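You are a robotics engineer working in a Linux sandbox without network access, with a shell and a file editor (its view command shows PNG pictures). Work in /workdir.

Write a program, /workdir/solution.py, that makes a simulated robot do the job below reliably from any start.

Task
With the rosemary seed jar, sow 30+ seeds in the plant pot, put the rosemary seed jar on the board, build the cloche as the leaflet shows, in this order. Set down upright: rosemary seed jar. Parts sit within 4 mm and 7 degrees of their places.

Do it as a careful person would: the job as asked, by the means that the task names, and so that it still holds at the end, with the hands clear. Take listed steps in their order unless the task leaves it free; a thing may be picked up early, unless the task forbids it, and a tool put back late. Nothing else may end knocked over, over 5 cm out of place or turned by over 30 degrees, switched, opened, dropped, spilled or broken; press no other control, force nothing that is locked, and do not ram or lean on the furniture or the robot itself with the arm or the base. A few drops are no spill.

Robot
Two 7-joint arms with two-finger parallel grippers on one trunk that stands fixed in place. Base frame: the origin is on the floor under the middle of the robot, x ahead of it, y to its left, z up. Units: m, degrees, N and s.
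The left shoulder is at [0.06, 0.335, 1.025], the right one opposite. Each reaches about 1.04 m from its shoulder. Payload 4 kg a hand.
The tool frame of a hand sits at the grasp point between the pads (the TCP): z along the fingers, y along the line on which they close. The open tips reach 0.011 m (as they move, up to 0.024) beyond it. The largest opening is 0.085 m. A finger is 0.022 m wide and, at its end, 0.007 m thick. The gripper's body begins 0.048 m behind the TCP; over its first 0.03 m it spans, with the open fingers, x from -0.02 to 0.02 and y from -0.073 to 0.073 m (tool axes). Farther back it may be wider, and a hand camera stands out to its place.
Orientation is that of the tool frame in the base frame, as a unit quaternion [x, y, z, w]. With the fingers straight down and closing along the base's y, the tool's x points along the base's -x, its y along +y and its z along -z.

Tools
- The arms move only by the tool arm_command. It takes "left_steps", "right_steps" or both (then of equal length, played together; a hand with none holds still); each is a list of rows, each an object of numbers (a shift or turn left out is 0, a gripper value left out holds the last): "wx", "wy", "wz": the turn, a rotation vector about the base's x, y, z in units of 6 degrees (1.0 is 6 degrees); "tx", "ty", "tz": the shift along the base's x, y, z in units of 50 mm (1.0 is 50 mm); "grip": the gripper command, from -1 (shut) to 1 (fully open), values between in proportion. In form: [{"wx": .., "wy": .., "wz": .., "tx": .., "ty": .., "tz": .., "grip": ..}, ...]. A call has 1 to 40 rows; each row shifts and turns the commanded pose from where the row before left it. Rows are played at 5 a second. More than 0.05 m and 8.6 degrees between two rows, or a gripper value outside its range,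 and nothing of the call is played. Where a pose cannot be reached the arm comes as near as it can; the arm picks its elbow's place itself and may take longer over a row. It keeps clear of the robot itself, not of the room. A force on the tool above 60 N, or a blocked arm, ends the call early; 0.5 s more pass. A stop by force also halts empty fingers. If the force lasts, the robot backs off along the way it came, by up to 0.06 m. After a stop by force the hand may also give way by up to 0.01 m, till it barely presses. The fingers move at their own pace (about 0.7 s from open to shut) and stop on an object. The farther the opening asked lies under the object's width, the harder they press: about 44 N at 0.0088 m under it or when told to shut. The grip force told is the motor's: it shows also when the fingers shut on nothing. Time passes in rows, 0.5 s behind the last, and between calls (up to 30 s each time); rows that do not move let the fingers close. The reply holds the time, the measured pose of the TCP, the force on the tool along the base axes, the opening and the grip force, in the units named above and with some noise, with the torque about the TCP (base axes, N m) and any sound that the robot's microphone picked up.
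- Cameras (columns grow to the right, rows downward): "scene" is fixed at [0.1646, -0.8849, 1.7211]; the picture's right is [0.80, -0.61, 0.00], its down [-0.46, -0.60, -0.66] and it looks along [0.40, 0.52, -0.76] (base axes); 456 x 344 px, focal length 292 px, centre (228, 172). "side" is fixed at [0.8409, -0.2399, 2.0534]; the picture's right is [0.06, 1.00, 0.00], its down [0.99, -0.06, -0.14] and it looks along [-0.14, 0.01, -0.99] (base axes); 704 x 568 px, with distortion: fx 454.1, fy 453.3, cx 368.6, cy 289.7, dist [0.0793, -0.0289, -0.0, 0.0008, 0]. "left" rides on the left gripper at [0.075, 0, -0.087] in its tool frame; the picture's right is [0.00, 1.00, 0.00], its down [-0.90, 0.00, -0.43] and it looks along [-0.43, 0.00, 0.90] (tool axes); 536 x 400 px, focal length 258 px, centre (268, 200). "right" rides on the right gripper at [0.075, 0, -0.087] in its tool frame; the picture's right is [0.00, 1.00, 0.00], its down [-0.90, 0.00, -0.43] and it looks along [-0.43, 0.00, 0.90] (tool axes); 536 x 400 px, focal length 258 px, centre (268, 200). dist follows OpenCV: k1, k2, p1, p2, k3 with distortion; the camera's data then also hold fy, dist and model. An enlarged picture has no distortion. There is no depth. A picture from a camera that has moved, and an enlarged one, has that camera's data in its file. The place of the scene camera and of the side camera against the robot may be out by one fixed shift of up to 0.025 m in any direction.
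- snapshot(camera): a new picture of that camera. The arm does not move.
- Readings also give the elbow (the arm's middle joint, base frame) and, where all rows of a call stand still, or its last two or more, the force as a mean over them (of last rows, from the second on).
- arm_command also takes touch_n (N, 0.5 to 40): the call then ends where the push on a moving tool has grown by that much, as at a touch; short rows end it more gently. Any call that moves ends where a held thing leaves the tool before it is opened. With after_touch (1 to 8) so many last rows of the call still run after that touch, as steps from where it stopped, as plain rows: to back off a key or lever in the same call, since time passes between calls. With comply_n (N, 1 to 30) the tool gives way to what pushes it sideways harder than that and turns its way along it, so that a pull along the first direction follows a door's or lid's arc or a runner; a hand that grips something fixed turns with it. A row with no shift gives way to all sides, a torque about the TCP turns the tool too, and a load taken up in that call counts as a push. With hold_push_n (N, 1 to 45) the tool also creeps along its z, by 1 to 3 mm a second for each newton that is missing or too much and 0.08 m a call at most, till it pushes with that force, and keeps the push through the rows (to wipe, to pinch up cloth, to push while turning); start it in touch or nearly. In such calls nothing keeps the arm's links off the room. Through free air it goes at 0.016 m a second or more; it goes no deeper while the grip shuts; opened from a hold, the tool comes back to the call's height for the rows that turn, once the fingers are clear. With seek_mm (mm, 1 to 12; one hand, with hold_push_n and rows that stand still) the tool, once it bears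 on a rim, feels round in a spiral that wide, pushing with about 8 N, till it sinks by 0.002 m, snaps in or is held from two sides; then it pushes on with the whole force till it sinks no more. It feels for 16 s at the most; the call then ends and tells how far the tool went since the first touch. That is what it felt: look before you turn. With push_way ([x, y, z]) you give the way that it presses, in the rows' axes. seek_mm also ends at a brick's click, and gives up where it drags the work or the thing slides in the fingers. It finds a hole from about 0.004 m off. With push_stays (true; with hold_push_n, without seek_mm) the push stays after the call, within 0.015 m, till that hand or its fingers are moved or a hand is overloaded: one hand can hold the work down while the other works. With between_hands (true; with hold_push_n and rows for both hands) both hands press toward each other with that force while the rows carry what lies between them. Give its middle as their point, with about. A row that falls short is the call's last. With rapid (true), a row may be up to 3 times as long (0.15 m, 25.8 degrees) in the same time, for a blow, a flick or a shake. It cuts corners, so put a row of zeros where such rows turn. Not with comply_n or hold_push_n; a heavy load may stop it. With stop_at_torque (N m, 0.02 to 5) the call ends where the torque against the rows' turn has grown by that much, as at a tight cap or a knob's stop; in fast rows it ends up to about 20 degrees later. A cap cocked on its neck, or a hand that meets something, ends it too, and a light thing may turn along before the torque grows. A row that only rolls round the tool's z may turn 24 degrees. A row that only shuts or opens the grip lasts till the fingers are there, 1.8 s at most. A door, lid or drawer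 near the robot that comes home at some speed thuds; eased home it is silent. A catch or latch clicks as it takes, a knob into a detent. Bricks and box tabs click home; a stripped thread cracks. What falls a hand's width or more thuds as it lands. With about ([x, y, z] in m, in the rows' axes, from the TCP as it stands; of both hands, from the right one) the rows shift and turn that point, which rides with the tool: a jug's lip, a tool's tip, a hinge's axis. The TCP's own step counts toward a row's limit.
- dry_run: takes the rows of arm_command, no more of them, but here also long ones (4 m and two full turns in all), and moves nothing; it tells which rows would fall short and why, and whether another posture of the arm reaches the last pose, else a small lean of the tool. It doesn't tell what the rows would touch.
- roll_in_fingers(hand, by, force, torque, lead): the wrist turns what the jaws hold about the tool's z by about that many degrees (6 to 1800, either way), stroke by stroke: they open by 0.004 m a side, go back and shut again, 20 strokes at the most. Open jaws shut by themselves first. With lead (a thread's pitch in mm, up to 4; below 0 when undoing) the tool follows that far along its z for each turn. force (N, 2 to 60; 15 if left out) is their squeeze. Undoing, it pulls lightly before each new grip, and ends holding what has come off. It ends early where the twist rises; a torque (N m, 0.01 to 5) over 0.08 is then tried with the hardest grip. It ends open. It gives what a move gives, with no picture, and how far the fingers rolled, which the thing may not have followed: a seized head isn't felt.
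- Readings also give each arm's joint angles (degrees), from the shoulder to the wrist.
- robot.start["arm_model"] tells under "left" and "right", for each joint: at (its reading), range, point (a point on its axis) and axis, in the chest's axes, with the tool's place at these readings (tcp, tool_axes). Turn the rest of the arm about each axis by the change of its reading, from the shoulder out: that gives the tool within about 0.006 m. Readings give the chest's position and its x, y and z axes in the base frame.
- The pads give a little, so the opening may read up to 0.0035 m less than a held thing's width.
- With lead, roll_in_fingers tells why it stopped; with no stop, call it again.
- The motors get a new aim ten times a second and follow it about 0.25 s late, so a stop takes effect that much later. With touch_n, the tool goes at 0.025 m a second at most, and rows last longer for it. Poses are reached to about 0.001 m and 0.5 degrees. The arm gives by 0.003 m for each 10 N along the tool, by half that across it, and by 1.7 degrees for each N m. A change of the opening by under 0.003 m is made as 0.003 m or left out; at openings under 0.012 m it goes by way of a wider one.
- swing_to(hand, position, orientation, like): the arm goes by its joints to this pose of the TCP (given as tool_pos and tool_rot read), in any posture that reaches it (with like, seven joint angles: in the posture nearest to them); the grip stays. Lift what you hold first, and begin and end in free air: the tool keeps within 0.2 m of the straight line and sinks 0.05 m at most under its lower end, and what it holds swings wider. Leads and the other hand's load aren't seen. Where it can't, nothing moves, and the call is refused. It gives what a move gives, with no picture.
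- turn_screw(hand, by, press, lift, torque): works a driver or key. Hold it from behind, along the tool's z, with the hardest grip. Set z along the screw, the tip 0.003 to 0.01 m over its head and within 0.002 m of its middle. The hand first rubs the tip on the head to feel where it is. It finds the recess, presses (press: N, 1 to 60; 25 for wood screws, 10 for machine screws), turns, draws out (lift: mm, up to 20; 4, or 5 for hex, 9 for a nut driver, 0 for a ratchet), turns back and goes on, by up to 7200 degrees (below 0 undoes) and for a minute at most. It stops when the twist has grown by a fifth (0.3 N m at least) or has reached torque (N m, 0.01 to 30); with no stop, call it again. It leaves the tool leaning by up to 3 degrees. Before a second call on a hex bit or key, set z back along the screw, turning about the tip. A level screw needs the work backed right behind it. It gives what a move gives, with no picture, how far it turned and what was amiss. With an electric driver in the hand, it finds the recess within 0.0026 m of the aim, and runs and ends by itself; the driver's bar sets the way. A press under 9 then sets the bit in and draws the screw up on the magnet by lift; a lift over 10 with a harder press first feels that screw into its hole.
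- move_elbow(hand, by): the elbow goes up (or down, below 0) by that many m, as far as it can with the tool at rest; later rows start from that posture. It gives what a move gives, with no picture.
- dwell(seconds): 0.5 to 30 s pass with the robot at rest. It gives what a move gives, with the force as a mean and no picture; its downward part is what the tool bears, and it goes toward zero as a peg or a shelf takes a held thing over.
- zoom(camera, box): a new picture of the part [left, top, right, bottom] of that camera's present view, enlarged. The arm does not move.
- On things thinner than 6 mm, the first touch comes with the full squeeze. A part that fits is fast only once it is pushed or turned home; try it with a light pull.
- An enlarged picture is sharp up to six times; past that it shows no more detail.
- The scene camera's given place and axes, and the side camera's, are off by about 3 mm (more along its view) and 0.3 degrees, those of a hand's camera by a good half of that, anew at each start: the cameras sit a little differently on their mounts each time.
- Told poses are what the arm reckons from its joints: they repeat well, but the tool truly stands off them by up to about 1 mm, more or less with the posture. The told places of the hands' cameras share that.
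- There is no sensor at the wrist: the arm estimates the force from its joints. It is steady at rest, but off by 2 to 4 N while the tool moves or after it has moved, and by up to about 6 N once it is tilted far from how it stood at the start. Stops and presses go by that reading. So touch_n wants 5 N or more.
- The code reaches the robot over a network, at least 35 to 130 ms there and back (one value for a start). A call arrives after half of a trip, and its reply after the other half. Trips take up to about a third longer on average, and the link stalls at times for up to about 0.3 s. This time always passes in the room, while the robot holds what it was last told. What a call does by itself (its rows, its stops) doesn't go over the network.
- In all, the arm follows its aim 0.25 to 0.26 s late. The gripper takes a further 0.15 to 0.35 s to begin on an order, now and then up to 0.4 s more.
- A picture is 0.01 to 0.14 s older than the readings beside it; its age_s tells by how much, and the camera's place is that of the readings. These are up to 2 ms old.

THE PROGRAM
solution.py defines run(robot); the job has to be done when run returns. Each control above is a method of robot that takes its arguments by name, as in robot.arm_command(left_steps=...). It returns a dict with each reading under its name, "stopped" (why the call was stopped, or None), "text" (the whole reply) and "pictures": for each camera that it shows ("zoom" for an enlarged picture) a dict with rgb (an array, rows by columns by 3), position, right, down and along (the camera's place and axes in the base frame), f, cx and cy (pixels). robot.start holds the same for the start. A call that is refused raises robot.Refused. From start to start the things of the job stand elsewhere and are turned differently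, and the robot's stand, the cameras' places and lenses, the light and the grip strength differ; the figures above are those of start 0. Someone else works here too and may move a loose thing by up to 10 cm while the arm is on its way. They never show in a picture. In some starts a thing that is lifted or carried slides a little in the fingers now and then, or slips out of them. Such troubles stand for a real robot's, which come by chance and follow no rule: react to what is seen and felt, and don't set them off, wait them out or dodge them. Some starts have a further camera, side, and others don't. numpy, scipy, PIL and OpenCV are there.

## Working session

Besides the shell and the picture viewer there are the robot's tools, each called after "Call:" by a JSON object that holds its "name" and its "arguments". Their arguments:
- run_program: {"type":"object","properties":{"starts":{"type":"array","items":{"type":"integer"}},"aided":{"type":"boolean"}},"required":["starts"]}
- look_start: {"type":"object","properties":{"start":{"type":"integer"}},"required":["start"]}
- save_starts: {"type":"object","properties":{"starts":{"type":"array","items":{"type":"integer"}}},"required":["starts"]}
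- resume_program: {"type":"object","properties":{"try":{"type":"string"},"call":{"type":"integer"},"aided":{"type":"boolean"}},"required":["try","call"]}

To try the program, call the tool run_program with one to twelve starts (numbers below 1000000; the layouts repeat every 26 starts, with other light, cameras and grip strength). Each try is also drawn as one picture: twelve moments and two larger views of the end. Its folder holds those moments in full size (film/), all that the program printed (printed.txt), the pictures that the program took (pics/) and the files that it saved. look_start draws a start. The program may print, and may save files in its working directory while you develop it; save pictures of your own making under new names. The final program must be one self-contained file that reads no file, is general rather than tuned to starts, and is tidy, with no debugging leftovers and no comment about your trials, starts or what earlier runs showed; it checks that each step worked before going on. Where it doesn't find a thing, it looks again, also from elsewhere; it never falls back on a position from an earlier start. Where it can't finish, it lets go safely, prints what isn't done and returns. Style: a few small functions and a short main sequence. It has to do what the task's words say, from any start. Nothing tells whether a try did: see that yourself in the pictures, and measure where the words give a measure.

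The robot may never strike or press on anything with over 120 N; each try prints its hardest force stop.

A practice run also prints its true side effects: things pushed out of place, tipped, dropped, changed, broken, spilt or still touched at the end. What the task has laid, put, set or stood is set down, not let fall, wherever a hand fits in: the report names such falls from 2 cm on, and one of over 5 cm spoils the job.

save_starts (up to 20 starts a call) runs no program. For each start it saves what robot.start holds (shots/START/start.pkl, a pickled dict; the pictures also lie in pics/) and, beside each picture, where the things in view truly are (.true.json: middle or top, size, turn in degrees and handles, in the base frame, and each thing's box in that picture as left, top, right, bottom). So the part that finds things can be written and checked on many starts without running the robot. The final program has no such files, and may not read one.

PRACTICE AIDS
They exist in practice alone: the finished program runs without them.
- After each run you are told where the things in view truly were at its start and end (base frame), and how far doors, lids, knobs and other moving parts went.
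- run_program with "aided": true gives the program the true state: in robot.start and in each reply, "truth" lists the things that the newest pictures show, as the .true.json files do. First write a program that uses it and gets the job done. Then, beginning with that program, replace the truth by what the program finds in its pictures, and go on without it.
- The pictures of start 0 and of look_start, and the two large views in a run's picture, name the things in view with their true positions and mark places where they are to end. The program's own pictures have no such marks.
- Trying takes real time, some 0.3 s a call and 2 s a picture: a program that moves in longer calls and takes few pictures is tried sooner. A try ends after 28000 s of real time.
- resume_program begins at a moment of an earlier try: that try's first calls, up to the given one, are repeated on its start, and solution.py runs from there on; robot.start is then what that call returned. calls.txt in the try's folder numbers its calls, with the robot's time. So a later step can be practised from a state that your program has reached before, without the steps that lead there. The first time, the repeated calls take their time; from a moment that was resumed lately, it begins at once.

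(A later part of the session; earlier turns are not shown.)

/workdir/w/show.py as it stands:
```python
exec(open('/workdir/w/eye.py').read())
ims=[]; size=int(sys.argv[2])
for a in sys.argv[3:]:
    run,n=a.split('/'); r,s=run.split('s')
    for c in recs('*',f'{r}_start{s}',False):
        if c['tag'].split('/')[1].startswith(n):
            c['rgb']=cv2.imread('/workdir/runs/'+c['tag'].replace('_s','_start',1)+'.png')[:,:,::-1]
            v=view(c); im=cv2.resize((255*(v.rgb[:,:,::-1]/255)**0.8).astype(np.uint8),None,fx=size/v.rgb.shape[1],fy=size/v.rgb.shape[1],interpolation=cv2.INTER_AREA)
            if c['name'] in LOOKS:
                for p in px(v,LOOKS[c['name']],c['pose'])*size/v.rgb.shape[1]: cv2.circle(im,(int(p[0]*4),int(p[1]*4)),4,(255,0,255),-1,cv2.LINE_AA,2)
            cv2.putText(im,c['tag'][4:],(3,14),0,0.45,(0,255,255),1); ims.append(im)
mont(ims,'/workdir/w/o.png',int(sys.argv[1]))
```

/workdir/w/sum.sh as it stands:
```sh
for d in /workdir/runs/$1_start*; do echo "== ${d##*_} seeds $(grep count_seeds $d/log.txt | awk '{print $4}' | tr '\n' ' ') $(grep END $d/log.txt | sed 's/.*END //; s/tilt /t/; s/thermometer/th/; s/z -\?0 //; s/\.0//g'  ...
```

Call:
{"name": "run_program", "arguments": {"starts": [38,39,40,41,42,43,44,45,46,47,48,49], "aided": true}}

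```text
start 38: the program ran to its end; ended at 454 s after 268 calls; force stops 0; side effects: none; picture: runs/021_start38/film.png
truly, at the start (base frame, m): rosemary seed jar middle [0.584, 0.381, 0.843], turned -92.0 degrees; plant pot middle [0.786, -0.075, 0.846], turned -175.0 degrees; board top [0.563, 0.021, 0.808], turned 89.0 degrees; cloche dish middle [0.563, 0.021, 0.826], turned 89.0 degrees; plant stake middle [0.602, -0.217, 0.869], turned 89.0 degrees; stem thermometer middle [0.514, -0.216, 0.869], turned 88.0 degrees; clear dome middle [0.568, 0.216, 0.901], turned 89.0 degrees; vent plug middle [0.509, -0.127, 0.82], turned 89.0 degrees; stake holder middle [0.557, -0.214, 0.823], turned 89.0 degrees; cloche board middle [0.563, 0.021, 0.804], turned 89.0 degrees; label drawer middle [0.621, 0.0, 0.689], slid to 0.0 (shut 0.0, open 0.3)
truly, at the end (base frame, m): rosemary seed jar middle [0.58, -0.115, 0.851], turned -68.0 degrees; plant pot middle [0.565, 0.02, 0.878], turned -175.0 degrees; board top [0.563, 0.021, 0.808], turned 89.0 degrees; cloche dish middle [0.563, 0.021, 0.826], turned 89.0 degrees; plant stake middle [0.564, -0.177, 0.827], turned -138.0 degrees; stem thermometer middle [0.516, -0.228, 0.869], turned 82.0 degrees; clear dome middle [0.568, 0.216, 0.901], turned 89.0 degrees; vent plug middle [0.509, -0.127, 0.82], turned 89.0 degrees
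truly, parts that move: label drawer slides from 0 (shut) to 300 (open) mm: 0 at the start, 0 to 0 on the way, 0 at the end; seed drawer slides from 0 (shut) to 300 (open) mm: 0 at the start, 0 to 0 on the way, 0 at the end; kitchen scale tare button slides from 0 (shut) to 2 (open) mm: -0 at the start, -0 to -0 on the way, -0 at the end; mister nozzle turns from 0 (shut) to 90 (open) degrees: 90 at the start, 90 to 90 on the way, 90 at the end; mister trigger turns from 0 (shut) to 20 (open) degrees: -0 at the start, -0 to -0 on the way, -0 at the end
Setback: the socket for the stake is not where it was.
Setback: the stake was moved.
Setback: the stake was moved.
Setback: the stake was moved.
Stopped: the stake could not be put in its place. Not done: stake, thermometer, dome, plug.

start 39: the program ran to its end; ended at 446 s after 273 calls; force stops 0; side effects: none; picture: runs/021_start39/film.png
truly, at the start (base frame, m): rosemary seed jar middle [0.669, 0.433, 0.843], turned -89.0 degrees; plant pot middle [0.948, 0.147, 0.846], turned 90.0 degrees; board top [0.67, 0.033, 0.808], turned -88.0 degrees; cloche dish middle [0.67, 0.033, 0.826], turned -88.0 degrees; plant stake middle [0.618, 0.265, 0.869], turned -88.0 degrees; stem thermometer middle [0.711, 0.272, 0.869], turned -88.0 degrees; clear dome middle [0.676, -0.162, 0.901], turned -88.0 degrees; vent plug middle [0.716, 0.185, 0.82], turned -88.0 degrees; stake holder middle [0.663, 0.268, 0.823], turned -88.0 degrees; cloche board middle [0.67, 0.033, 0.804], turned -88.0 degrees
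truly, at the end (base frame, m): rosemary seed jar middle [0.644, 0.183, 0.851], turned -4.0 degrees; plant pot middle [0.67, 0.034, 0.878], turned 79.0 degrees; board top [0.67, 0.033, 0.808], turned -88.0 degrees; cloche dish middle [0.67, 0.033, 0.826], turned -88.0 degrees; plant stake middle [0.668, 0.091, 0.872], turned -88.0 degrees; stem thermometer middle [0.674, -0.028, 0.872], turned -126.0 degrees; clear dome middle [0.67, 0.035, 0.908], turned -76.0 degrees; vent plug middle [0.671, 0.035, 1.001], turned -112.0 degrees; cloche board middle [0.67, 0.033, 0.804], turned -88.0 degrees; stake holder middle [0.663, 0.271, 0.823], turned -88.0 degrees
truly, parts that move: seed drawer slides from 0 (shut) to 300 (open) mm: 0 at the start, 0 to 0 on the way, 0 at the end; kitchen scale tare button slides from 0 (shut) to 2 (open) mm: -0 at the start, -0 to -0 on the way, -0 at the end; label drawer slides from 0 (shut) to 300 (open) mm: 0 at the start, 0 to 0 on the way, 0 at the end; mister nozzle turns from 0 (shut) to 90 (open) degrees: 90 at the start, 90 to 90 on the way, 90 at the end; mister trigger turns from 0 (shut) to 20 (open) degrees: -0 at the start, -0 to -0 on the way, -0 at the end
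Done: the seeds are sown, the jar is on the board and the cloche is built.

start 40: the program ran to its end; ended at 222 s after 155 calls; force stops 0; side effects: pot on the floor; spilled 176 ml or g; something was spilt; picture: runs/021_start40/film.png
truly, at the start (base frame, m): rosemary seed jar middle [0.701, 0.389, 0.843], turned -82.0 degrees; plant pot middle [0.978, 0.019, 0.846], turned -180.0 degrees; board top [0.673, 0.038, 0.808], turned -92.0 degrees; cloche dish middle [0.673, 0.038, 0.826], turned -92.0 degrees; plant stake middle [0.638, 0.273, 0.869], turned -92.0 degrees; stem thermometer middle [0.73, 0.274, 0.869], turned -92.0 degrees; clear dome middle [0.665, -0.157, 0.901], turned -92.0 degrees; vent plug middle [0.729, 0.186, 0.82], turned -92.0 degrees; stake holder middle [0.683, 0.273, 0.823], turned -92.0 degrees
truly, at the end (base frame, m): rosemary seed jar middle [0.62, 0.19, 0.851], turned 2.0 degrees; plant pot middle [0.27, -0.068, 0.065], turned 18.0 degrees; board top [0.673, 0.038, 0.808], turned -92.0 degrees; cloche dish middle [0.674, 0.038, 0.826], turned -92.0 degrees; plant stake middle [0.638, 0.273, 0.869], turned -92.0 degrees; stem thermometer middle [0.731, 0.274, 0.869], turned -92.0 degrees; clear dome middle [0.665, -0.157, 0.901], turned -92.0 degrees; vent plug middle [0.729, 0.186, 0.82], turned -92.0 degrees
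truly, parts that move: seed drawer slides from 0 (shut) to 300 (open) mm: 0 at the start, 0 to 0 on the way, 0 at the end; kitchen scale tare button slides from 0 (shut) to 2 (open) mm: -0 at the start, -0 to -0 on the way, -0 at the end; mister nozzle turns from 0 (shut) to 90 (open) degrees: 90 at the start, 90 to 90 on the way, 90 at the end; label drawer slides from 0 (shut) to 300 (open) mm: 0 at the start, 0 to 0 on the way, 0 at the end; meter needle turns from -47 (shut) to 47 (open) degrees: -45 at the start, -45 to -45 on the way, -45 at the end
Setback: the pot is not in the fingers.
the pot is not in the fingers
Stopped: not found standing: pot. Not done: pot, stake, thermometer, dome, plug.

start 41: the program ran to its end; ended at 406 s after 256 calls; force stops 0; side effects: none; picture: runs/021_start41/film.png
truly, at the start (base frame, m): rosemary seed jar middle [0.597, 0.304, 0.843], turned -80.0 degrees; plant pot middle [0.814, -0.127, 0.846], turned 147.0 degrees; board top [0.566, -0.054, 0.808], turned -90.0 degrees; cloche dish middle [0.566, -0.054, 0.826], turned -90.0 degrees; plant stake middle [0.521, 0.178, 0.869], turned -90.0 degrees; stem thermometer middle [0.614, 0.183, 0.869], turned -90.0 degrees; clear dome middle [0.566, -0.249, 0.901], turned -90.0 degrees; vent plug middle [0.616, 0.095, 0.82], turned -90.0 degrees; stake holder middle [0.566, 0.181, 0.823], turned -90.0 degrees; cloche board middle [0.566, -0.054, 0.804], turned -90.0 degrees; wooden dibber middle [0.735, 0.251, 0.813], turned 82.0 degrees; label drawer middle [0.621, -0.05, 0.689], slid to 0.0 (shut 0.0, open 0.3)
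truly, at the end (base frame, m): rosemary seed jar middle [0.507, 0.079, 0.851], turned -67.0 degrees; plant pot middle [0.566, -0.056, 0.878], turned 173.0 degrees; board top [0.566, -0.054, 0.808], turned -90.0 degrees; cloche dish middle [0.566, -0.055, 0.826], turned -90.0 degrees; plant stake middle [0.566, 0.004, 0.872], turned -90.0 degrees; stem thermometer middle [0.568, -0.116, 0.872], turned -135.0 degrees; clear dome middle [0.567, -0.055, 0.908], turned -66.0 degrees; vent plug middle [0.568, -0.055, 1.001], turned -102.0 degrees; cloche board middle [0.566, -0.054, 0.804], turned -90.0 degrees; stake holder middle [0.566, 0.181, 0.823], turned -90.0 degrees
truly, parts that move: label drawer slides from 0 (shut) to 300 (open) mm: 0 at the start, 0 to 0 on the way, 0 at the end; seed drawer slides from 0 (shut) to 300 (open) mm: 0 at the start, 0 to 0 on the way, 0 at the end; mister nozzle turns from 0 (shut) to 90 (open) degrees: 90 at the start, 90 to 90 on the way, 90 at the end; mister trigger turns from 0 (shut) to 20 (open) degrees: -0 at the start, -0 to -0 on the way, -0 at the end
Done: the seeds are sown, the jar is on the board and the cloche is built.

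start 42: the program ran to its end; ended at 397 s after 262 calls; force stops 0; side effects: none; picture: runs/021_start42/film.png
truly, at the start (base frame, m): rosemary seed jar middle [0.615, 0.3, 0.843], turned -86.0 degrees; plant pot middle [0.874, -0.203, 0.846], turned -116.0 degrees; board top [0.614, -0.087, 0.808], turned -94.0 degrees; cloche dish middle [0.614, -0.087, 0.826], turned -94.0 degrees; plant stake middle [0.583, 0.148, 0.869], turned -94.0 degrees; stem thermometer middle [0.676, 0.147, 0.869], turned -93.0 degrees; clear dome middle [0.602, -0.282, 0.901], turned -94.0 degrees; vent plug middle [0.673, 0.06, 0.82], turned -94.0 degrees; cloche leaflet middle [0.602, -0.627, 0.933], turned -88.0 degrees; stake holder middle [0.628, 0.148, 0.823], turned -94.0 degrees
truly, at the end (base frame, m): rosemary seed jar middle [0.559, 0.039, 0.851], turned -124.0 degrees; plant pot middle [0.612, -0.086, 0.878], turned -92.0 degrees; board top [0.614, -0.087, 0.808], turned -94.0 degrees; cloche dish middle [0.614, -0.087, 0.826], turned -93.0 degrees; plant stake middle [0.617, -0.029, 0.872], turned -93.0 degrees; stem thermometer middle [0.612, -0.148, 0.872], turned -135.0 degrees; clear dome middle [0.615, -0.087, 0.908], turned -69.0 degrees; vent plug middle [0.615, -0.088, 1.001], turned -93.0 degrees; cloche board middle [0.614, -0.087, 0.804], turned -94.0 degrees; stake holder middle [0.628, 0.149, 0.823], turned -92.0 degrees
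truly, parts that move: seed drawer slides from 0 (shut) to 300 (open) mm: 0 at the start, 0 to 0 on the way, 0 at the end; label drawer slides from 0 (shut) to 300 (open) mm: 0 at the start, 0 to 0 on the way, 0 at the end; mister nozzle turns from 0 (shut) to 90 (open) degrees: 90 at the start, 90 to 90 on the way, 90 at the end; mister trigger turns from 0 (shut) to 20 (open) degrees: -0 at the start, -0 to -0 on the way, -0 at the end
Done: the seeds are sown, the jar is on the board and the cloche is built.

start 43: the program ran to its end; ended at 456 s after 290 calls; force stops 0; side effects: none; picture: runs/021_start43/film.png
truly, at the start (base frame, m): rosemary seed jar middle [0.626, 0.253, 0.843], turned -86.0 degrees; plant pot middle [0.791, -0.174, 0.846], turned 148.0 degrees; board top [0.562, -0.096, 0.808], turned -91.0 degrees; cloche dish middle [0.562, -0.096, 0.826], turned -91.0 degrees; plant stake middle [0.522, 0.137, 0.869], turned -91.0 degrees; stem thermometer middle [0.615, 0.14, 0.869], turned -91.0 degrees; clear dome middle [0.557, -0.291, 0.901], turned -91.0 degrees; vent plug middle [0.615, 0.052, 0.82], turned -91.0 degrees; stake holder middle [0.567, 0.139, 0.823], turned -91.0 degrees; cloche board middle [0.562, -0.096, 0.804], turned -91.0 degrees; wooden dibber middle [0.735, 0.201, 0.813], turned 82.0 degrees
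truly, at the end (base frame, m): rosemary seed jar middle [0.503, 0.044, 0.851], turned -86.0 degrees; plant pot middle [0.56, -0.096, 0.878], turned 160.0 degrees; board top [0.562, -0.096, 0.808], turned -91.0 degrees; cloche dish middle [0.562, -0.096, 0.826], turned -91.0 degrees; plant stake middle [0.563, -0.04, 0.872], turned -91.0 degrees; stem thermometer middle [0.561, -0.158, 0.872], turned -119.0 degrees; clear dome middle [0.563, -0.096, 0.908], turned -56.0 degrees; vent plug middle [0.563, -0.096, 1.001], turned -103.0 degrees; cloche board middle [0.562, -0.096, 0.804], turned -91.0 degrees; stake holder middle [0.567, 0.139, 0.823], turned -91.0 degrees
truly, parts that move: seed drawer slides from 0 (shut) to 300 (open) mm: 0 at the start, 0 to 0 on the way, 0 at the end; label drawer slides from 0 (shut) to 300 (open) mm: 0 at the start, 0 to 0 on the way, 0 at the end; mister nozzle turns from 0 (shut) to 90 (open) degrees: 90 at the start, 90 to 90 on the way, 90 at the end; mister trigger turns from 0 (shut) to 20 (open) degrees: -0 at the start, -0 to -0 on the way, -0 at the end
Setback: the stake is not in the fingers.
the stake is not in the fingers
Done: the seeds are sown, the jar is on the board and the cloche is built.

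start 44: the program ran to its end; ended at 502 s after 317 calls; force stops 0; side effects: none; picture: runs/021_start44/film.png
truly, at the start (base frame, m): rosemary seed jar middle [0.706, 0.379, 0.843], turned -95.0 degrees; plant pot middle [0.898, 0.094, 0.846], turned 78.0 degrees; board top [0.66, 0.016, 0.808], turned -90.0 degrees; cloche dish middle [0.66, 0.016, 0.826], turned -90.0 degrees; plant stake middle [0.615, 0.249, 0.869], turned -90.0 degrees; stem thermometer middle [0.708, 0.254, 0.869], turned -90.0 degrees; clear dome middle [0.66, -0.179, 0.901], turned -90.0 degrees; vent plug middle [0.71, 0.166, 0.82], turned -90.0 degrees; cloche board middle [0.66, 0.016, 0.804], turned -90.0 degrees; stake holder middle [0.66, 0.251, 0.823], turned -90.0 degrees
truly, at the end (base frame, m): rosemary seed jar middle [0.6, 0.169, 0.851], turned 1.0 degrees; plant pot middle [0.662, 0.018, 0.878], turned 55.0 degrees; board top [0.66, 0.016, 0.808], turned -90.0 degrees; cloche dish middle [0.661, 0.016, 0.826], turned -90.0 degrees; plant stake middle [0.66, 0.076, 0.872], turned -90.0 degrees; stem thermometer middle [0.661, -0.04, 0.872], turned -109.0 degrees; clear dome middle [0.659, 0.016, 0.908], turned -43.0 degrees; vent plug middle [0.66, 0.016, 1.001], turned -114.0 degrees; cloche board middle [0.66, 0.016, 0.804], turned -90.0 degrees; stake holder middle [0.661, 0.253, 0.823], turned -88.0 degrees
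truly, parts that move: seed drawer slides from 0 (shut) to 300 (open) mm: 0 at the start, 0 to 0 on the way, 0 at the end; kitchen scale tare button slides from 0 (shut) to 2 (open) mm: -0 at the start, -0 to -0 on the way, -0 at the end; label drawer slides from 0 (shut) to 300 (open) mm: 0 at the start, 0 to 0 on the way, 0 at the end; mister nozzle turns from 0 (shut) to 90 (open) degrees: 90 at the start, 90 to 90 on the way, 90 at the end; mister trigger turns from 0 (shut) to 20 (open) degrees: -0 at the start, -0 to -0 on the way, -0 at the end
Setback: the dome is not in the fingers.
the dome is not in the fingers
Done: the seeds are sown, the jar is on the board and the cloche is built.

start 45: the program ran to its end; ended at 414 s after 266 calls; force stops 0; side effects: none; picture: runs/021_start45/film.png
truly, at the start (base frame, m): rosemary seed jar middle [0.648, 0.411, 0.843], turned -83.0 degrees; plant pot middle [0.89, -0.119, 0.846], turned 83.0 degrees; board top [0.623, 0.007, 0.808], turned -92.0 degrees; cloche dish middle [0.623, 0.007, 0.826], turned -92.0 degrees; plant stake middle [0.584, 0.241, 0.869], turned -92.0 degrees; stem thermometer middle [0.677, 0.243, 0.869], turned -91.0 degrees; clear dome middle [0.618, -0.188, 0.901], turned -92.0 degrees; vent plug middle [0.677, 0.156, 0.82], turned -92.0 degrees; stake holder middle [0.629, 0.242, 0.823], turned -92.0 degrees; cloche board middle [0.623, 0.007, 0.804], turned -92.0 degrees; wooden dibber middle [0.785, 0.351, 0.813], turned 82.0 degrees
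truly, at the end (base frame, m): rosemary seed jar middle [0.565, 0.144, 0.851], turned -119.0 degrees; plant pot middle [0.624, 0.009, 0.878], turned 109.0 degrees; board top [0.623, 0.007, 0.808], turned -92.0 degrees; cloche dish middle [0.623, 0.007, 0.826], turned -91.0 degrees; plant stake middle [0.625, 0.067, 0.872], turned -91.0 degrees; stem thermometer middle [0.623, -0.054, 0.872], turned -130.0 degrees; clear dome middle [0.624, 0.008, 0.908], turned -68.0 degrees; vent plug middle [0.625, 0.008, 1.001], turned -116.0 degrees
truly, parts that move: seed drawer slides from 0 (shut) to 300 (open) mm: 0 at the start, 0 to 0 on the way, 0 at the end; label drawer slides from 0 (shut) to 300 (open) mm: 0 at the start, 0 to 0 on the way, 0 at the end; kitchen scale tare button slides from 0 (shut) to 2 (open) mm: -0 at the start, -0 to -0 on the way, -0 at the end; mister nozzle turns from 0 (shut) to 90 (open) degrees: 90 at the start, 90 to 90 on the way, 90 at the end; mister trigger turns from 0 (shut) to 20 (open) degrees: -0 at the start, -0 to -0 on the way, -0 at the end; propagator switch turns from -12 (shut) to 12 (open) degrees: -12 at the start, -12 to -12 on the way, -12 at the end
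Done: the seeds are sown, the jar is on the board and the cloche is built.

start 46: the program ran to its end; ended at 503 s after 340 calls; force stops 1, the hardest at 65 N; side effects: none; picture: runs/021_start46/film.png
truly, at the start (base frame, m): rosemary seed jar middle [0.666, 0.415, 0.843], turned -79.0 degrees; plant pot middle [0.909, 0.007, 0.846], turned 99.0 degrees; board top [0.665, 0.063, 0.808], turned -86.0 degrees; cloche dish middle [0.665, 0.063, 0.826], turned -86.0 degrees; plant stake middle [0.605, 0.292, 0.869], turned -86.0 degrees; stem thermometer middle [0.697, 0.303, 0.869], turned -86.0 degrees; clear dome middle [0.678, -0.132, 0.901], turned -86.0 degrees; vent plug middle [0.705, 0.216, 0.82], turned -86.0 degrees; stake holder middle [0.65, 0.297, 0.823], turned -86.0 degrees; cloche board middle [0.665, 0.063, 0.804], turned -86.0 degrees
truly, at the end (base frame, m): rosemary seed jar middle [0.616, 0.21, 0.851], turned 5.0 degrees; plant pot middle [0.667, 0.063, 0.878], turned 111.0 degrees; board top [0.665, 0.063, 0.808], turned -86.0 degrees; cloche dish middle [0.665, 0.063, 0.826], turned -86.0 degrees; plant stake middle [0.661, 0.121, 0.872], turned -87.0 degrees; stem thermometer middle [0.671, 0.002, 0.872], turned -122.0 degrees; clear dome middle [0.665, 0.064, 0.908], turned -49.0 degrees; vent plug middle [0.665, 0.064, 1.001], turned -110.0 degrees; cloche board middle [0.665, 0.063, 0.804], turned -86.0 degrees; stake holder middle [0.65, 0.299, 0.823], turned -85.0 degrees
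truly, parts that move: seed drawer slides from 0 (shut) to 300 (open) mm: 0 at the start, 0 to 0 on the way, 0 at the end; label drawer slides from 0 (shut) to 300 (open) mm: 0 at the start, 0 to 0 on the way, 0 at the end; mister trigger turns from 0 (shut) to 20 (open) degrees: -0 at the start, -0 to -0 on the way, -0 at the end
Setback: the dome is not in the fingers.
the dome is not in the fingers
Done: the seeds are sown, the jar is on the board and the cloche is built.

start 47: the program ran to its end; ended at 337 s after 253 calls; force stops 0; side effects: none; picture: runs/021_start47/film.png
truly, at the start (base frame, m): rosemary seed jar middle [0.651, 0.405, 0.843], turned -90.0 degrees; plant pot middle [0.882, -0.076, 0.846], turned -137.0 degrees; board top [0.617, 0.039, 0.808], turned 87.0 degrees; cloche dish middle [0.617, 0.039, 0.826], turned 87.0 degrees; plant stake middle [0.65, -0.2, 0.869], turned 87.0 degrees; stem thermometer middle [0.563, -0.196, 0.869], turned 87.0 degrees; clear dome middle [0.626, 0.234, 0.901], turned 87.0 degrees; vent plug middle [0.56, -0.108, 0.82], turned 87.0 degrees; cloche leaflet middle [0.632, -0.477, 0.933], turned -92.0 degrees
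truly, at the end (base frame, m): rosemary seed jar middle [0.631, -0.096, 0.851], turned -42.0 degrees; plant pot middle [0.617, 0.041, 0.878], turned -137.0 degrees; board top [0.617, 0.039, 0.808], turned 87.0 degrees; cloche dish middle [0.617, 0.039, 0.826], turned 87.0 degrees; plant stake middle [0.599, -0.209, 0.847], turned 75.0 degrees; stem thermometer middle [0.564, -0.21, 0.869], turned 72.0 degrees; clear dome middle [0.626, 0.234, 0.901], turned 87.0 degrees; vent plug middle [0.56, -0.108, 0.82], turned 87.0 degrees
truly, parts that move: seed drawer slides from 0 (shut) to 300 (open) mm: 0 at the start, 0 to 0 on the way, 0 at the end; kitchen scale tare button slides from 0 (shut) to 2 (open) mm: -0 at the start, -0 to -0 on the way, -0 at the end; label drawer slides from 0 (shut) to 300 (open) mm: 0 at the start, 0 to 0 on the way, 0 at the end; mister nozzle turns from 0 (shut) to 90 (open) degrees: 90 at the start, 90 to 90 on the way, 90 at the end; mister trigger turns from 0 (shut) to 20 (open) degrees: -0 at the start, -0 to -0 on the way, -0 at the end; cloth drawer slides from 0 (shut) to 300 (open) mm: 0 at the start, 0 to 0 on the way, 0 at the end
Setback: the socket for the stake is not where it was.
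Stopped: not found standing: dish, stake. Not done: stake, thermometer, dome, plug.

start 48: the program ran to its end; ended at 509 s after 320 calls; force stops 0; side effects: none; picture: runs/021_start48/film.png
truly, at the start (base frame, m): rosemary seed jar middle [0.585, 0.297, 0.843], turned -85.0 degrees; plant pot middle [0.781, -0.086, 0.846], turned -79.0 degrees; board top [0.56, -0.089, 0.808], turned -88.0 degrees; cloche dish middle [0.56, -0.089, 0.826], turned -88.0 degrees; plant stake middle [0.506, 0.142, 0.869], turned -88.0 degrees; stem thermometer middle [0.599, 0.151, 0.869], turned -88.0 degrees; clear dome middle [0.567, -0.283, 0.901], turned -88.0 degrees; vent plug middle [0.604, 0.063, 0.82], turned -88.0 degrees; cloche board middle [0.56, -0.089, 0.804], turned -88.0 degrees; stake holder middle [0.551, 0.146, 0.823], turned -88.0 degrees; label drawer middle [0.621, -0.05, 0.689], slid to 0.0 (shut 0.0, open 0.3); wooden dibber middle [0.735, 0.251, 0.813], turned 82.0 degrees
truly, at the end (base frame, m): rosemary seed jar middle [0.495, 0.033, 0.851], turned -122.0 degrees; plant pot middle [0.561, -0.087, 0.878], turned -67.0 degrees; board top [0.56, -0.089, 0.808], turned -88.0 degrees; cloche dish middle [0.56, -0.089, 0.826], turned -88.0 degrees; plant stake middle [0.558, -0.03, 0.872], turned -89.0 degrees; stem thermometer middle [0.564, -0.15, 0.872], turned -128.0 degrees; clear dome middle [0.559, -0.088, 0.908], turned -52.0 degrees; vent plug middle [0.56, -0.088, 1.001], turned -100.0 degrees; cloche board middle [0.56, -0.089, 0.804], turned -88.0 degrees; stake holder middle [0.551, 0.147, 0.823], turned -87.0 degrees; cloche leaflet middle [0.55, -0.612, 0.933], turned -91.0 degrees
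truly, parts that move: label drawer slides from 0 (shut) to 300 (open) mm: 0 at the start, 0 to 0 on the way, 0 at the end; seed drawer slides from 0 (shut) to 300 (open) mm: 0 at the start, 0 to 0 on the way, 0 at the end; mister nozzle turns from 0 (shut) to 90 (open) degrees: 90 at the start, 90 to 90 on the way, 90 at the end; mister trigger turns from 0 (shut) to 20 (open) degrees: -0 at the start, -0 to -0 on the way, -0 at the end
Setback: the stake is not in the fingers.
the stake is not in the fingers
Setback: the stake is not in the fingers.
the stake is not in the fingers
Done: the seeds are sown, the jar is on the board and the cloche is built.

start 49: the program ran to its end; ended at 491 s after 353 calls; force stops 0; side effects: none; picture: runs/021_start49/film.png
truly, at the start (base frame, m): rosemary seed jar middle [0.661, 0.225, 0.843], turned -88.0 degrees; plant pot middle [0.828, -0.019, 0.846], turned -112.0 degrees; board top [0.609, -0.117, 0.808], turned -91.0 degrees; cloche dish middle [0.609, -0.117, 0.826], turned -91.0 degrees; plant stake middle [0.567, 0.117, 0.869], turned -91.0 degrees; stem thermometer middle [0.66, 0.12, 0.869], turned -91.0 degrees; clear dome middle [0.606, -0.312, 0.901], turned -91.0 degrees; vent plug middle [0.661, 0.033, 0.82], turned -91.0 degrees; stake holder middle [0.613, 0.118, 0.823], turned -91.0 degrees; cloche board middle [0.609, -0.117, 0.804], turned -91.0 degrees
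truly, at the end (base frame, m): rosemary seed jar middle [0.547, 0.02, 0.851], turned -87.0 degrees; plant pot middle [0.607, -0.116, 0.878], turned -126.0 degrees; board top [0.609, -0.117, 0.808], turned -91.0 degrees; cloche dish middle [0.609, -0.117, 0.826], turned -91.0 degrees; plant stake middle [0.61, -0.057, 0.872], turned -91.0 degrees; stem thermometer middle [0.61, -0.178, 0.872], turned -135.0 degrees; clear dome middle [0.609, -0.116, 0.908], turned -66.0 degrees; vent plug middle [0.61, -0.117, 1.001], turned -91.0 degrees; cloche board middle [0.609, -0.117, 0.804], turned -91.0 degrees; stake holder middle [0.613, 0.119, 0.823], turned -90.0 degrees
truly, parts that move: seed drawer slides from 0 (shut) to 300 (open) mm: 0 at the start, 0 to 0 on the way, 0 at the end; label drawer slides from 0 (shut) to 300 (open) mm: 0 at the start, 0 to 0 on the way, 0 at the end; mister nozzle turns from 0 (shut) to 90 (open) degrees: 90 at the start, 90 to 90 on the way, 90 at the end; mister trigger turns from 0 (shut) to 20 (open) degrees: -0 at the start, -0 to -0 on the way, -0 at the end
Setback: the dome was moved.
Done: the seeds are sown, the jar is on the board and the cloche is built.
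```

```bash
cd /workdir; sh w/sum.sh 021; for s in 38 40 47; do echo "-- $s"; grep -n -B7 -A9 -m1 PRINT runs/021_start$s/log.txt | cut -c1-150; done
```

```text
== start38 seeds 155  pot [2 -1] t0;stake [2 -139.5] z -7 t108;th [-48 -307.5] z -4 t7;dome [5 195] z -7 t0;plug [-54 -148] z -181 t0;
== start39 seeds 216  pot [0 1] t0;stake [0 -0.5] t0;th [2 -2.5] z -1 t4;dome [0 2] t0;plug [1 2] t0;
== start40 seeds 157  pot [-404 -106] z -844 t125;stake [-38 176.5] z -3 t2;th [59 294.5] z -4 t5;dome [-9 -195] z -7 t0;plug [55 148] z -181 t0;
== start41 seeds 164  pot [0 -1] t0;stake [0 0.5] t0;th [2 -2.5] z -1 t4;dome [1 0] t0;plug [2 0] t0;
== start42 seeds 214  pot [-2 1] t0;stake [-0.1 -0.4] t0;th [1.1 -2.6] z -1 t4;dome [1 0] t0;plug [1 -1] t0;
== start43 seeds 214  pot [-2 0] t0;stake [-0 -2.5] t2;th [0 -3.5] z -1 t3;dome [1 0] t0;plug [1 0] t0;
== start44 seeds 83  pot [1 2] t0;stake [-1 1.5] t1;th [-0 2.5] z -1 t4;dome [-2 0] t0;plug [-1 0] t0;
== start45 seeds 200  pot [1 2] t0;stake [1 1.5] t1;th [1 -2.5] z -1 t4;dome [1 1] t0;plug [2 1] t0;
== start46 seeds 183  pot [2 0] t0;stake [0.1 -0.4] t0;th [1.9 -2.6] z -1 t4;dome [0 1] t0;plug [0 1] t0;
== start47 seeds 72  pot [0 2] t0;stake [-14.9 -189.6] z 23 t90;th [-56.1 -307.4] z -4 t7;dome [9 195] z -7 t0;plug [-57 -147] z -181 t0;
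== start48 seeds 179  pot [1 2] t0;stake [0 0.5] t0;th [2 -2.5] z -1 t4;dome [-1 1] t0;plug [0 1] t0;
== start49 seeds 217  pot [-2 1] t0;stake [-0 1.5] t1;th [2 -2.5] z -1 t4;dome [0 1] t0;plug [1 0] t0;
-- 38
57-  231 c142 MOVED thermometer [1.0 -12.0 0.0] yaw -6.0 tilt 7
58-  231 c142 MOVED holder [1.0 -17.0 0.0] yaw -8.0 tilt 0
59-  231 c142   see 046_held-stake 0.80 1.00 d [-8.9 -0.1 0.0] err [-2.7 -0.2 8.0] dyaw 0.6 tilt 4.4/0 w 3.2
60-  237 c146   see 047_held-stake 0.86 0.87 d [-0.9 0.7 0.0] err [-3.3 0.5 8.3] dyaw 0.4 tilt 0.6/4 w 3.2
61-  237 c146 bring_over ('y-1 l54', ['l0'])
62-  242 c151   see 048_held-stake 0.75 1.00 d [0.8 -0.0 0.0] err [-3.4 -0.2 7.9] dyaw -0.5 tilt 0.2/4 w 3.2
63-  242 c152   NOT 049_stake-socket 0.21 d [-3.3 -4.0 0.0] err [-0.7 -4.7 8.1] dyaw -0.9 
64:  242 c152 PRINT Setback: the socket for the stake is not where it was.
65-  242 c153   see 050_held-stake 0.75 1.00 d [0.0 0.0 0.0] err [-3.4 -0.2 7.9] dyaw -0.5 tilt 0.2/4 w 3.2
66-  250 c157   see 051_held-stake 0.68 1.00 d [0.0 0.0 0.0] err [-2.4 -0.3 8.5] dyaw -0.5 tilt 0.3/4 w 3.2
67-  255 c162 stop: stopped in row 9 (left hand): the force on the tool changed  F [1.7, 1.1, 2.4] w 0.0032 []
68-  255 c162 lower (True, 'foot 0.8458 aim 0.8171', [1.7, 1.1, 2.4])
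69-  276 c167 begin ('right', 'y0 l36', ['l0', 'r0', 'l1'])
70-  276 c172   see 053_dish 0.45 0.75 d [1.7 7.2 0.0] err [-1.3 8.2 8.1] 
71-  276 c173   NOT 054_sockets 0.16 d [-0.7 1.1 0.0] err [-2.0 9.3 8.1] dyaw -1.6 
72-  276 c174   see 055_thermometer 0.76 1.00 d [0.3 -1.3 0.0] err [4.3 -3.3 9.1] 
73-  276 c175   NOT 056_holder 0.32 d [-4.5 3.7 0.0]  
-- 40
35-  156 c87   see 027_pot 0.88 1.00 d [0.5 -0.1 -0.1] err [0.9 -0.7 1.0] 
36-  158 c89   see 028_pot 0.89 1.00 d [-0.5 -0.0 -0.2] err [0.5 -0.7 0.8] 
37-  160 c91   see 029_pot 0.79 1.00 d [0.4 0.1 0.1] err [0.9 -0.7 0.9] 
38-  165 c96   see 030_held-pot 0.82 1.00 d [0.3 0.2 0.5] err [0.2 0.5 0.8] tilt 0.3/0 w 77.5
39-  172 c99 stop: stopped in row 1 (left hand): the held thing left the tool;  F [-2.2, 0.3, 5.5] w 0.0833 []
40-  173 c101   NOT 031_held-pot 0.14 0.56 d [-16.9 13.6 -8.0] err [-12.9 7.5 17.8] tilt 11.1/0 w 78.7
41-  173 c102   NOT 032_held-pot 0.19 0.59 d [-15.3 14.1 -8.0] err [-11.3 10.1 17.8] tilt 9.3/0 w 78.7
42:  173 c102 PRINT Setback: the pot is not in the fingers.
43-  173 c103   NOT 033_held-pot 0.20 0.59 d [-15.4 14.2 -8.0] err [-11.4 10.1 17.8] tilt 9.4/0 w 78.7
44-  173 c104   NOT 034_held-pot 0.15 0.55 d [-16.9 13.6 -8.0] err [-12.9 7.5 17.8] tilt 11.0/0 w 78.7
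45-  173 c104 PRINT the pot is not in the fingers
46-  184 c108 stop: None F [-0.1, 0.9, 1.9] w 0.0852 ['heard: thud']
47-  184 c108 begin ('left', 'y0 l36', ['l4', 'l0', 'r0'])
48-  184 c110 MOVED pot [-15.0 0.0 -1.0] yaw -1.0 tilt 169
49-  184 c111 MOVED pot [-22.0 -2.0 9.0] yaw 2.0 tilt 150
50-  184 c112 MOVED pot [-19.0 -1.0 -2.0] yaw 0.0 tilt 137
51-  184 c113 MOVED pot [-30.0 -1.0 0.0] yaw 5.0 tilt 125
-- 47
74-  240 c170 lower (True, 'foot 0.8464 aim 0.8313', [-2.2, 3.8, 0.4])
75-  242 c172   see 054_held-stake 0.70 1.00 d [-0.2 0.1 0.0] err [-2.2 -0.3 7.9] dyaw 0.0 tilt 0.5/5 w 3.0
76-  242 c173   see 055_stake-socket 0.30 d [-2.5 -1.0 0.0] err [-2.9 -0.3 7.3] dyaw 0.6 
77-  247 c178 stop: stopped in row 6 (left hand): the force on the tool changed  F [-2.9, 3.2, 1.5] w 0.003 []
78-  247 c178 lower (True, 'foot 0.8460 aim 0.8313', [-2.9, 3.2, 1.5])
79-  248 c180   see 056_held-stake 0.80 1.00 d [-0.8 0.5 0.0] err [-2.7 -0.8 8.5] dyaw 0.1 tilt 0.6/5 w 3.0
80-  248 c181   NOT 057_stake-socket 0.29 d [-2.6 -0.8 0.0] err [-3.0 -0.2 7.3] dyaw -0.3 
81:  248 c181 PRINT Setback: the socket for the stake is not where it was.
82-  248 c182   see 058_held-stake 0.72 1.00 d [0.0 0.0 0.0] err [-2.7 -0.8 8.5] dyaw 0.1 tilt 0.6/5 w 3.0
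83-  255 c186   see 059_held-stake 0.79 1.00 d [-1.7 -0.2 0.0] err [-4.2 -1.2 10.5] dyaw 0.1 tilt 1.5/5 w 3.0
84-  260 c190 stop: stopped in row 8 (left hand): the force on the tool changed  F [-3.6, 3.0, 0.5] w 0.003 []
85-  260 c190 lower (True, 'foot 0.8477 aim 0.8163', [-3.6, 3.0, 0.5])
86-  280 c195 begin ('right', 'y0 l36', ['l0', 'r0', 'l1'])
87-  280 c200   NOT 061_dish 0.37 0.68 d [1.3 2.3 0.0] err [0.3 5.3 7.3] 
88-  280 c201   NOT 062_dish 0.27 0.39 d [-3.1 0.6 0.0] err [439.9 547.6 7.3] 
89-  280 c202   NOT 063_dish 0.20 0.31 d [2.3 -0.9 0.0] err [9.3 34.1 7.3] 
90-  280 c203   NOT 064_dish 0.20 0.00 d [-1.3 -2.4 0.0] err [9.7 196.6 7.3] 
```

```bash
cd /workdir; for s in 43 44 46 48 49; do echo "-- $s"; grep -B4 -A0 'PRINT Setback' runs/021_start$s/log.txt | cut -c1-160; grep -h MOVED runs/021_start$s/log.txt; done; grep -h 'stop:' runs/021_start46/log.txt | cut -c1-200 | tail -6
```

```text
-- 43
  225 c131   see 042_holder 0.62 d [-0.0 0.2 0.1] err [0.1 -1.3 -0.9] dyaw -0.7 
  227 c133   see 043_holder 0.62 d [0.4 -0.1 -0.0] err [0.5 -1.3 -0.9] dyaw -0.7 
  229 c135   see 044_holder 0.60 d [0.1 0.2 -0.1] err [0.5 -1.2 -1.0] dyaw -0.7 
  235 c139 stop: stopped in row 5 (left hand): the held thing left the tool;  F [-1.5, -1.3, -1.3] w 0.0 []
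  236 c140 PRINT Setback: the stake is not in the fingers.
-- 44
  339 c205   see 065_dish-under-glass 0.47 d [-2.1 -2.8 0.0] err [0.2 0.5 -0.9] 
  346 c207 lower (False, 'foot 0.8438 aim 0.8441', [-1.0, 0.6, 0.0])
  346 c208   NOT 066_held-dome 0.25 0.74 d [4.4 11.8 1.6] err [0.0 3.9 1.4] tilt 5.0/0 w 37.1
  346 c209   NOT 067_held-dome 0.26 0.79 d [20.1 21.2 1.2] err [9.1 8.7 1.0] tilt 9.3/0 w 37.1
  346 c209 PRINT Setback: the dome is not in the fingers.
  374 c217 MOVED thermometer [1.0 5.0 0.0] yaw 1.0 tilt 3
-- 46
  354 c225   see 069_held-dome 0.39 0.61 d [-2.1 2.5 -0.1] err [-1.6 0.1 1.9] tilt 1.7/2 w 38.1
  357 c226 stop: stopped in row 12 (right hand): the force on the tool passed F [-0.7, -0.3, 2.0] w 0.0381 ['stops so far: 1, the hardest at 65 N']
  359 c228   NOT 070_held-dome 0.26 0.76 d [5.6 1.0 1.0] err [4.9 4.5 1.4] tilt 6.5/0 w 38.1
  359 c229   NOT 071_held-dome 0.23 0.79 d [9.0 6.9 0.2] err [7.4 8.1 0.6] tilt 7.9/0 w 38.1
  359 c229 PRINT Setback: the dome is not in the fingers.
-- 48
  225 c132   see 042_holder 0.64 d [-0.3 -0.0 0.6] err [0.6 0.1 -0.2] dyaw 0.1 
  226 c134   see 043_holder 0.61 d [0.2 0.0 -0.3] err [0.8 0.1 -0.5] dyaw 0.1 
  228 c136   see 044_holder 0.62 d [-0.4 -0.3 0.1] err [0.4 -0.2 -0.3] dyaw -0.1 
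  234 c140 stop: stopped in row 5 (right hand): the held thing left the tool; F [1.3, -0.2, 1.0] w 0.0 []
  236 c141 PRINT Setback: the stake is not in the fingers.
--
  275 c160   see 051_holder 0.62 d [0.2 0.2 0.1] err [1.1 0.2 -1.0] dyaw -0.0 
  277 c162   see 052_holder 0.61 d [-0.0 -0.1 -0.1] err [1.1 0.1 -1.1] dyaw -0.0 
  278 c164   see 053_holder 0.61 d [-0.4 0.0 0.7] err [0.7 0.1 -0.4] dyaw 0.1 
  284 c168 stop: stopped in row 6 (left hand): the held thing left the tool;  F [-0.7, 0.2, 0.0] w 0.0 []
  286 c169 PRINT Setback: the stake is not in the fingers.
-- 49
  314 c228   see 081_thermometer 0.55 0.75 d [5.6 -10.3 0.0] err [1.6 -6.8 -1.2] 
  314 c228 sits ('thermometer', True)
  318 c230 begin ('right', 'y-36 l20', ['linf', 'r0'])
  321 c233   NOT 082_dome 0.65 0.00 d [-2.5 -1.6 -0.1] err [-2.5 -0.0 -0.1] 
  322 c234 PRINT Setback: the dome was moved.
  347 c221 stop: None F [0.9, 0.5, -1.6] w 0.0381 ['right hand out of reach, approached as far as the arm can: row 2 (row 2: joint 4 at its en']
  348 c222 stop: None F [0.0, -0.2, -3.5] w 0.0381 ['right hand out of reach, approached as far as the arm can: row 1 (row 1: joint 4 at its en']
  349 c223 stop: None F [0.4, 1.0, -3.2] w 0.0381 ['right hand out of reach, approached as far as the arm can: row 1 (row 1: joint 4 at its en']
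  357 c226 stop: stopped in row 12 (right hand): the force on the tool passed F [-0.7, -0.3, 2.0] w 0.0381 ['stops so far: 1, the hardest at 65 N']
  366 c234 stop: None F [-0.1, 0.4, -1.0] w 0.07 ['right hand out of reach, approached as far as the arm can: row 4 (row 4: joint 4 at its en', 'stops so far: 1, the hardest at 65 N']
  449 c301 stop: stopped in row 10 (left hand): the force on the tool changed F [0.2, 0.2, -0.2] w 0.0381 ['stops so far: 1, the hardest at 65 N']
```

```bash
cd /workdir; grep -E 'holder|begin' runs/021_start38/log.txt | cut -c1-130 | sed -n '1p;2p;6,11p'; grep -E 'holder|begin' runs/021_start47/log.txt | cut -c1-130 | sed -n '2p;6,11p';  python w/show.py 4 400 021s38/042 021s38/044 021s38/045 021s38/046 021s40/030 021s40/031 021s44/064 021s44/066 021s46/069 021s46/070 021s49/082 021s49/081
```

```text
   23 c3 begin ('right', 'y0 l36', ['l0', 'r0', 'l1'])
   23 c12   see 006_holder 0.64 d [-4.0 5.8 0.0]  
  217 c128 begin ('left', 'y-1 l50', ['linf', 'r82', 'linf', 'r47', 'l15', 'r26', 'r1'])
  221 c131   see 042_holder 0.43 d [-3.6 1.0 1.2] err [0.0 0.1 1.2] dyaw -0.7 
  222 c133   see 043_holder 0.41 d [-1.0 -0.0 0.0] err [-1.0 0.1 1.2] dyaw -0.8 
  224 c135   see 044_holder 0.37 d [-3.7 -14.4 3.1] err [-4.6 -14.3 4.3] dyaw -0.6 
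  225 c137   see 045_holder 0.45 d [5.5 -10.8 3.8] err [0.9 -25.1 8.1] dyaw 2.8 
  231 c142 MOVED holder [1.0 -17.0 0.0] yaw -8.0 tilt 0
   11 c12   see 006_holder 0.67 d [-4.4 6.2 0.0]  
  198 c129 begin ('left', 'y-3 l50', ['linf', 'r71', 'linf', 'r63', 'l14', 'r83', 'r1'])
  202 c132   see 042_holder 0.42 d [-2.1 -1.0 1.7] err [-2.6 -0.8 1.7] dyaw -0.3 
  203 c134   see 043_holder 0.38 d [0.9 -0.5 -0.4] err [-1.8 -1.3 1.3] dyaw 0.4 
  204 c136   see 044_holder 0.41 d [-4.9 -13.6 2.8] err [-6.7 -14.9 4.1] dyaw 0.0 
  206 c138   see 045_holder 0.39 d [7.0 -13.5 3.2] err [0.3 -28.5 7.3] dyaw 1.0 
  212 c143 MOVED holder [0.0 -19.0 0.0] yaw -9.0 tilt 0
```

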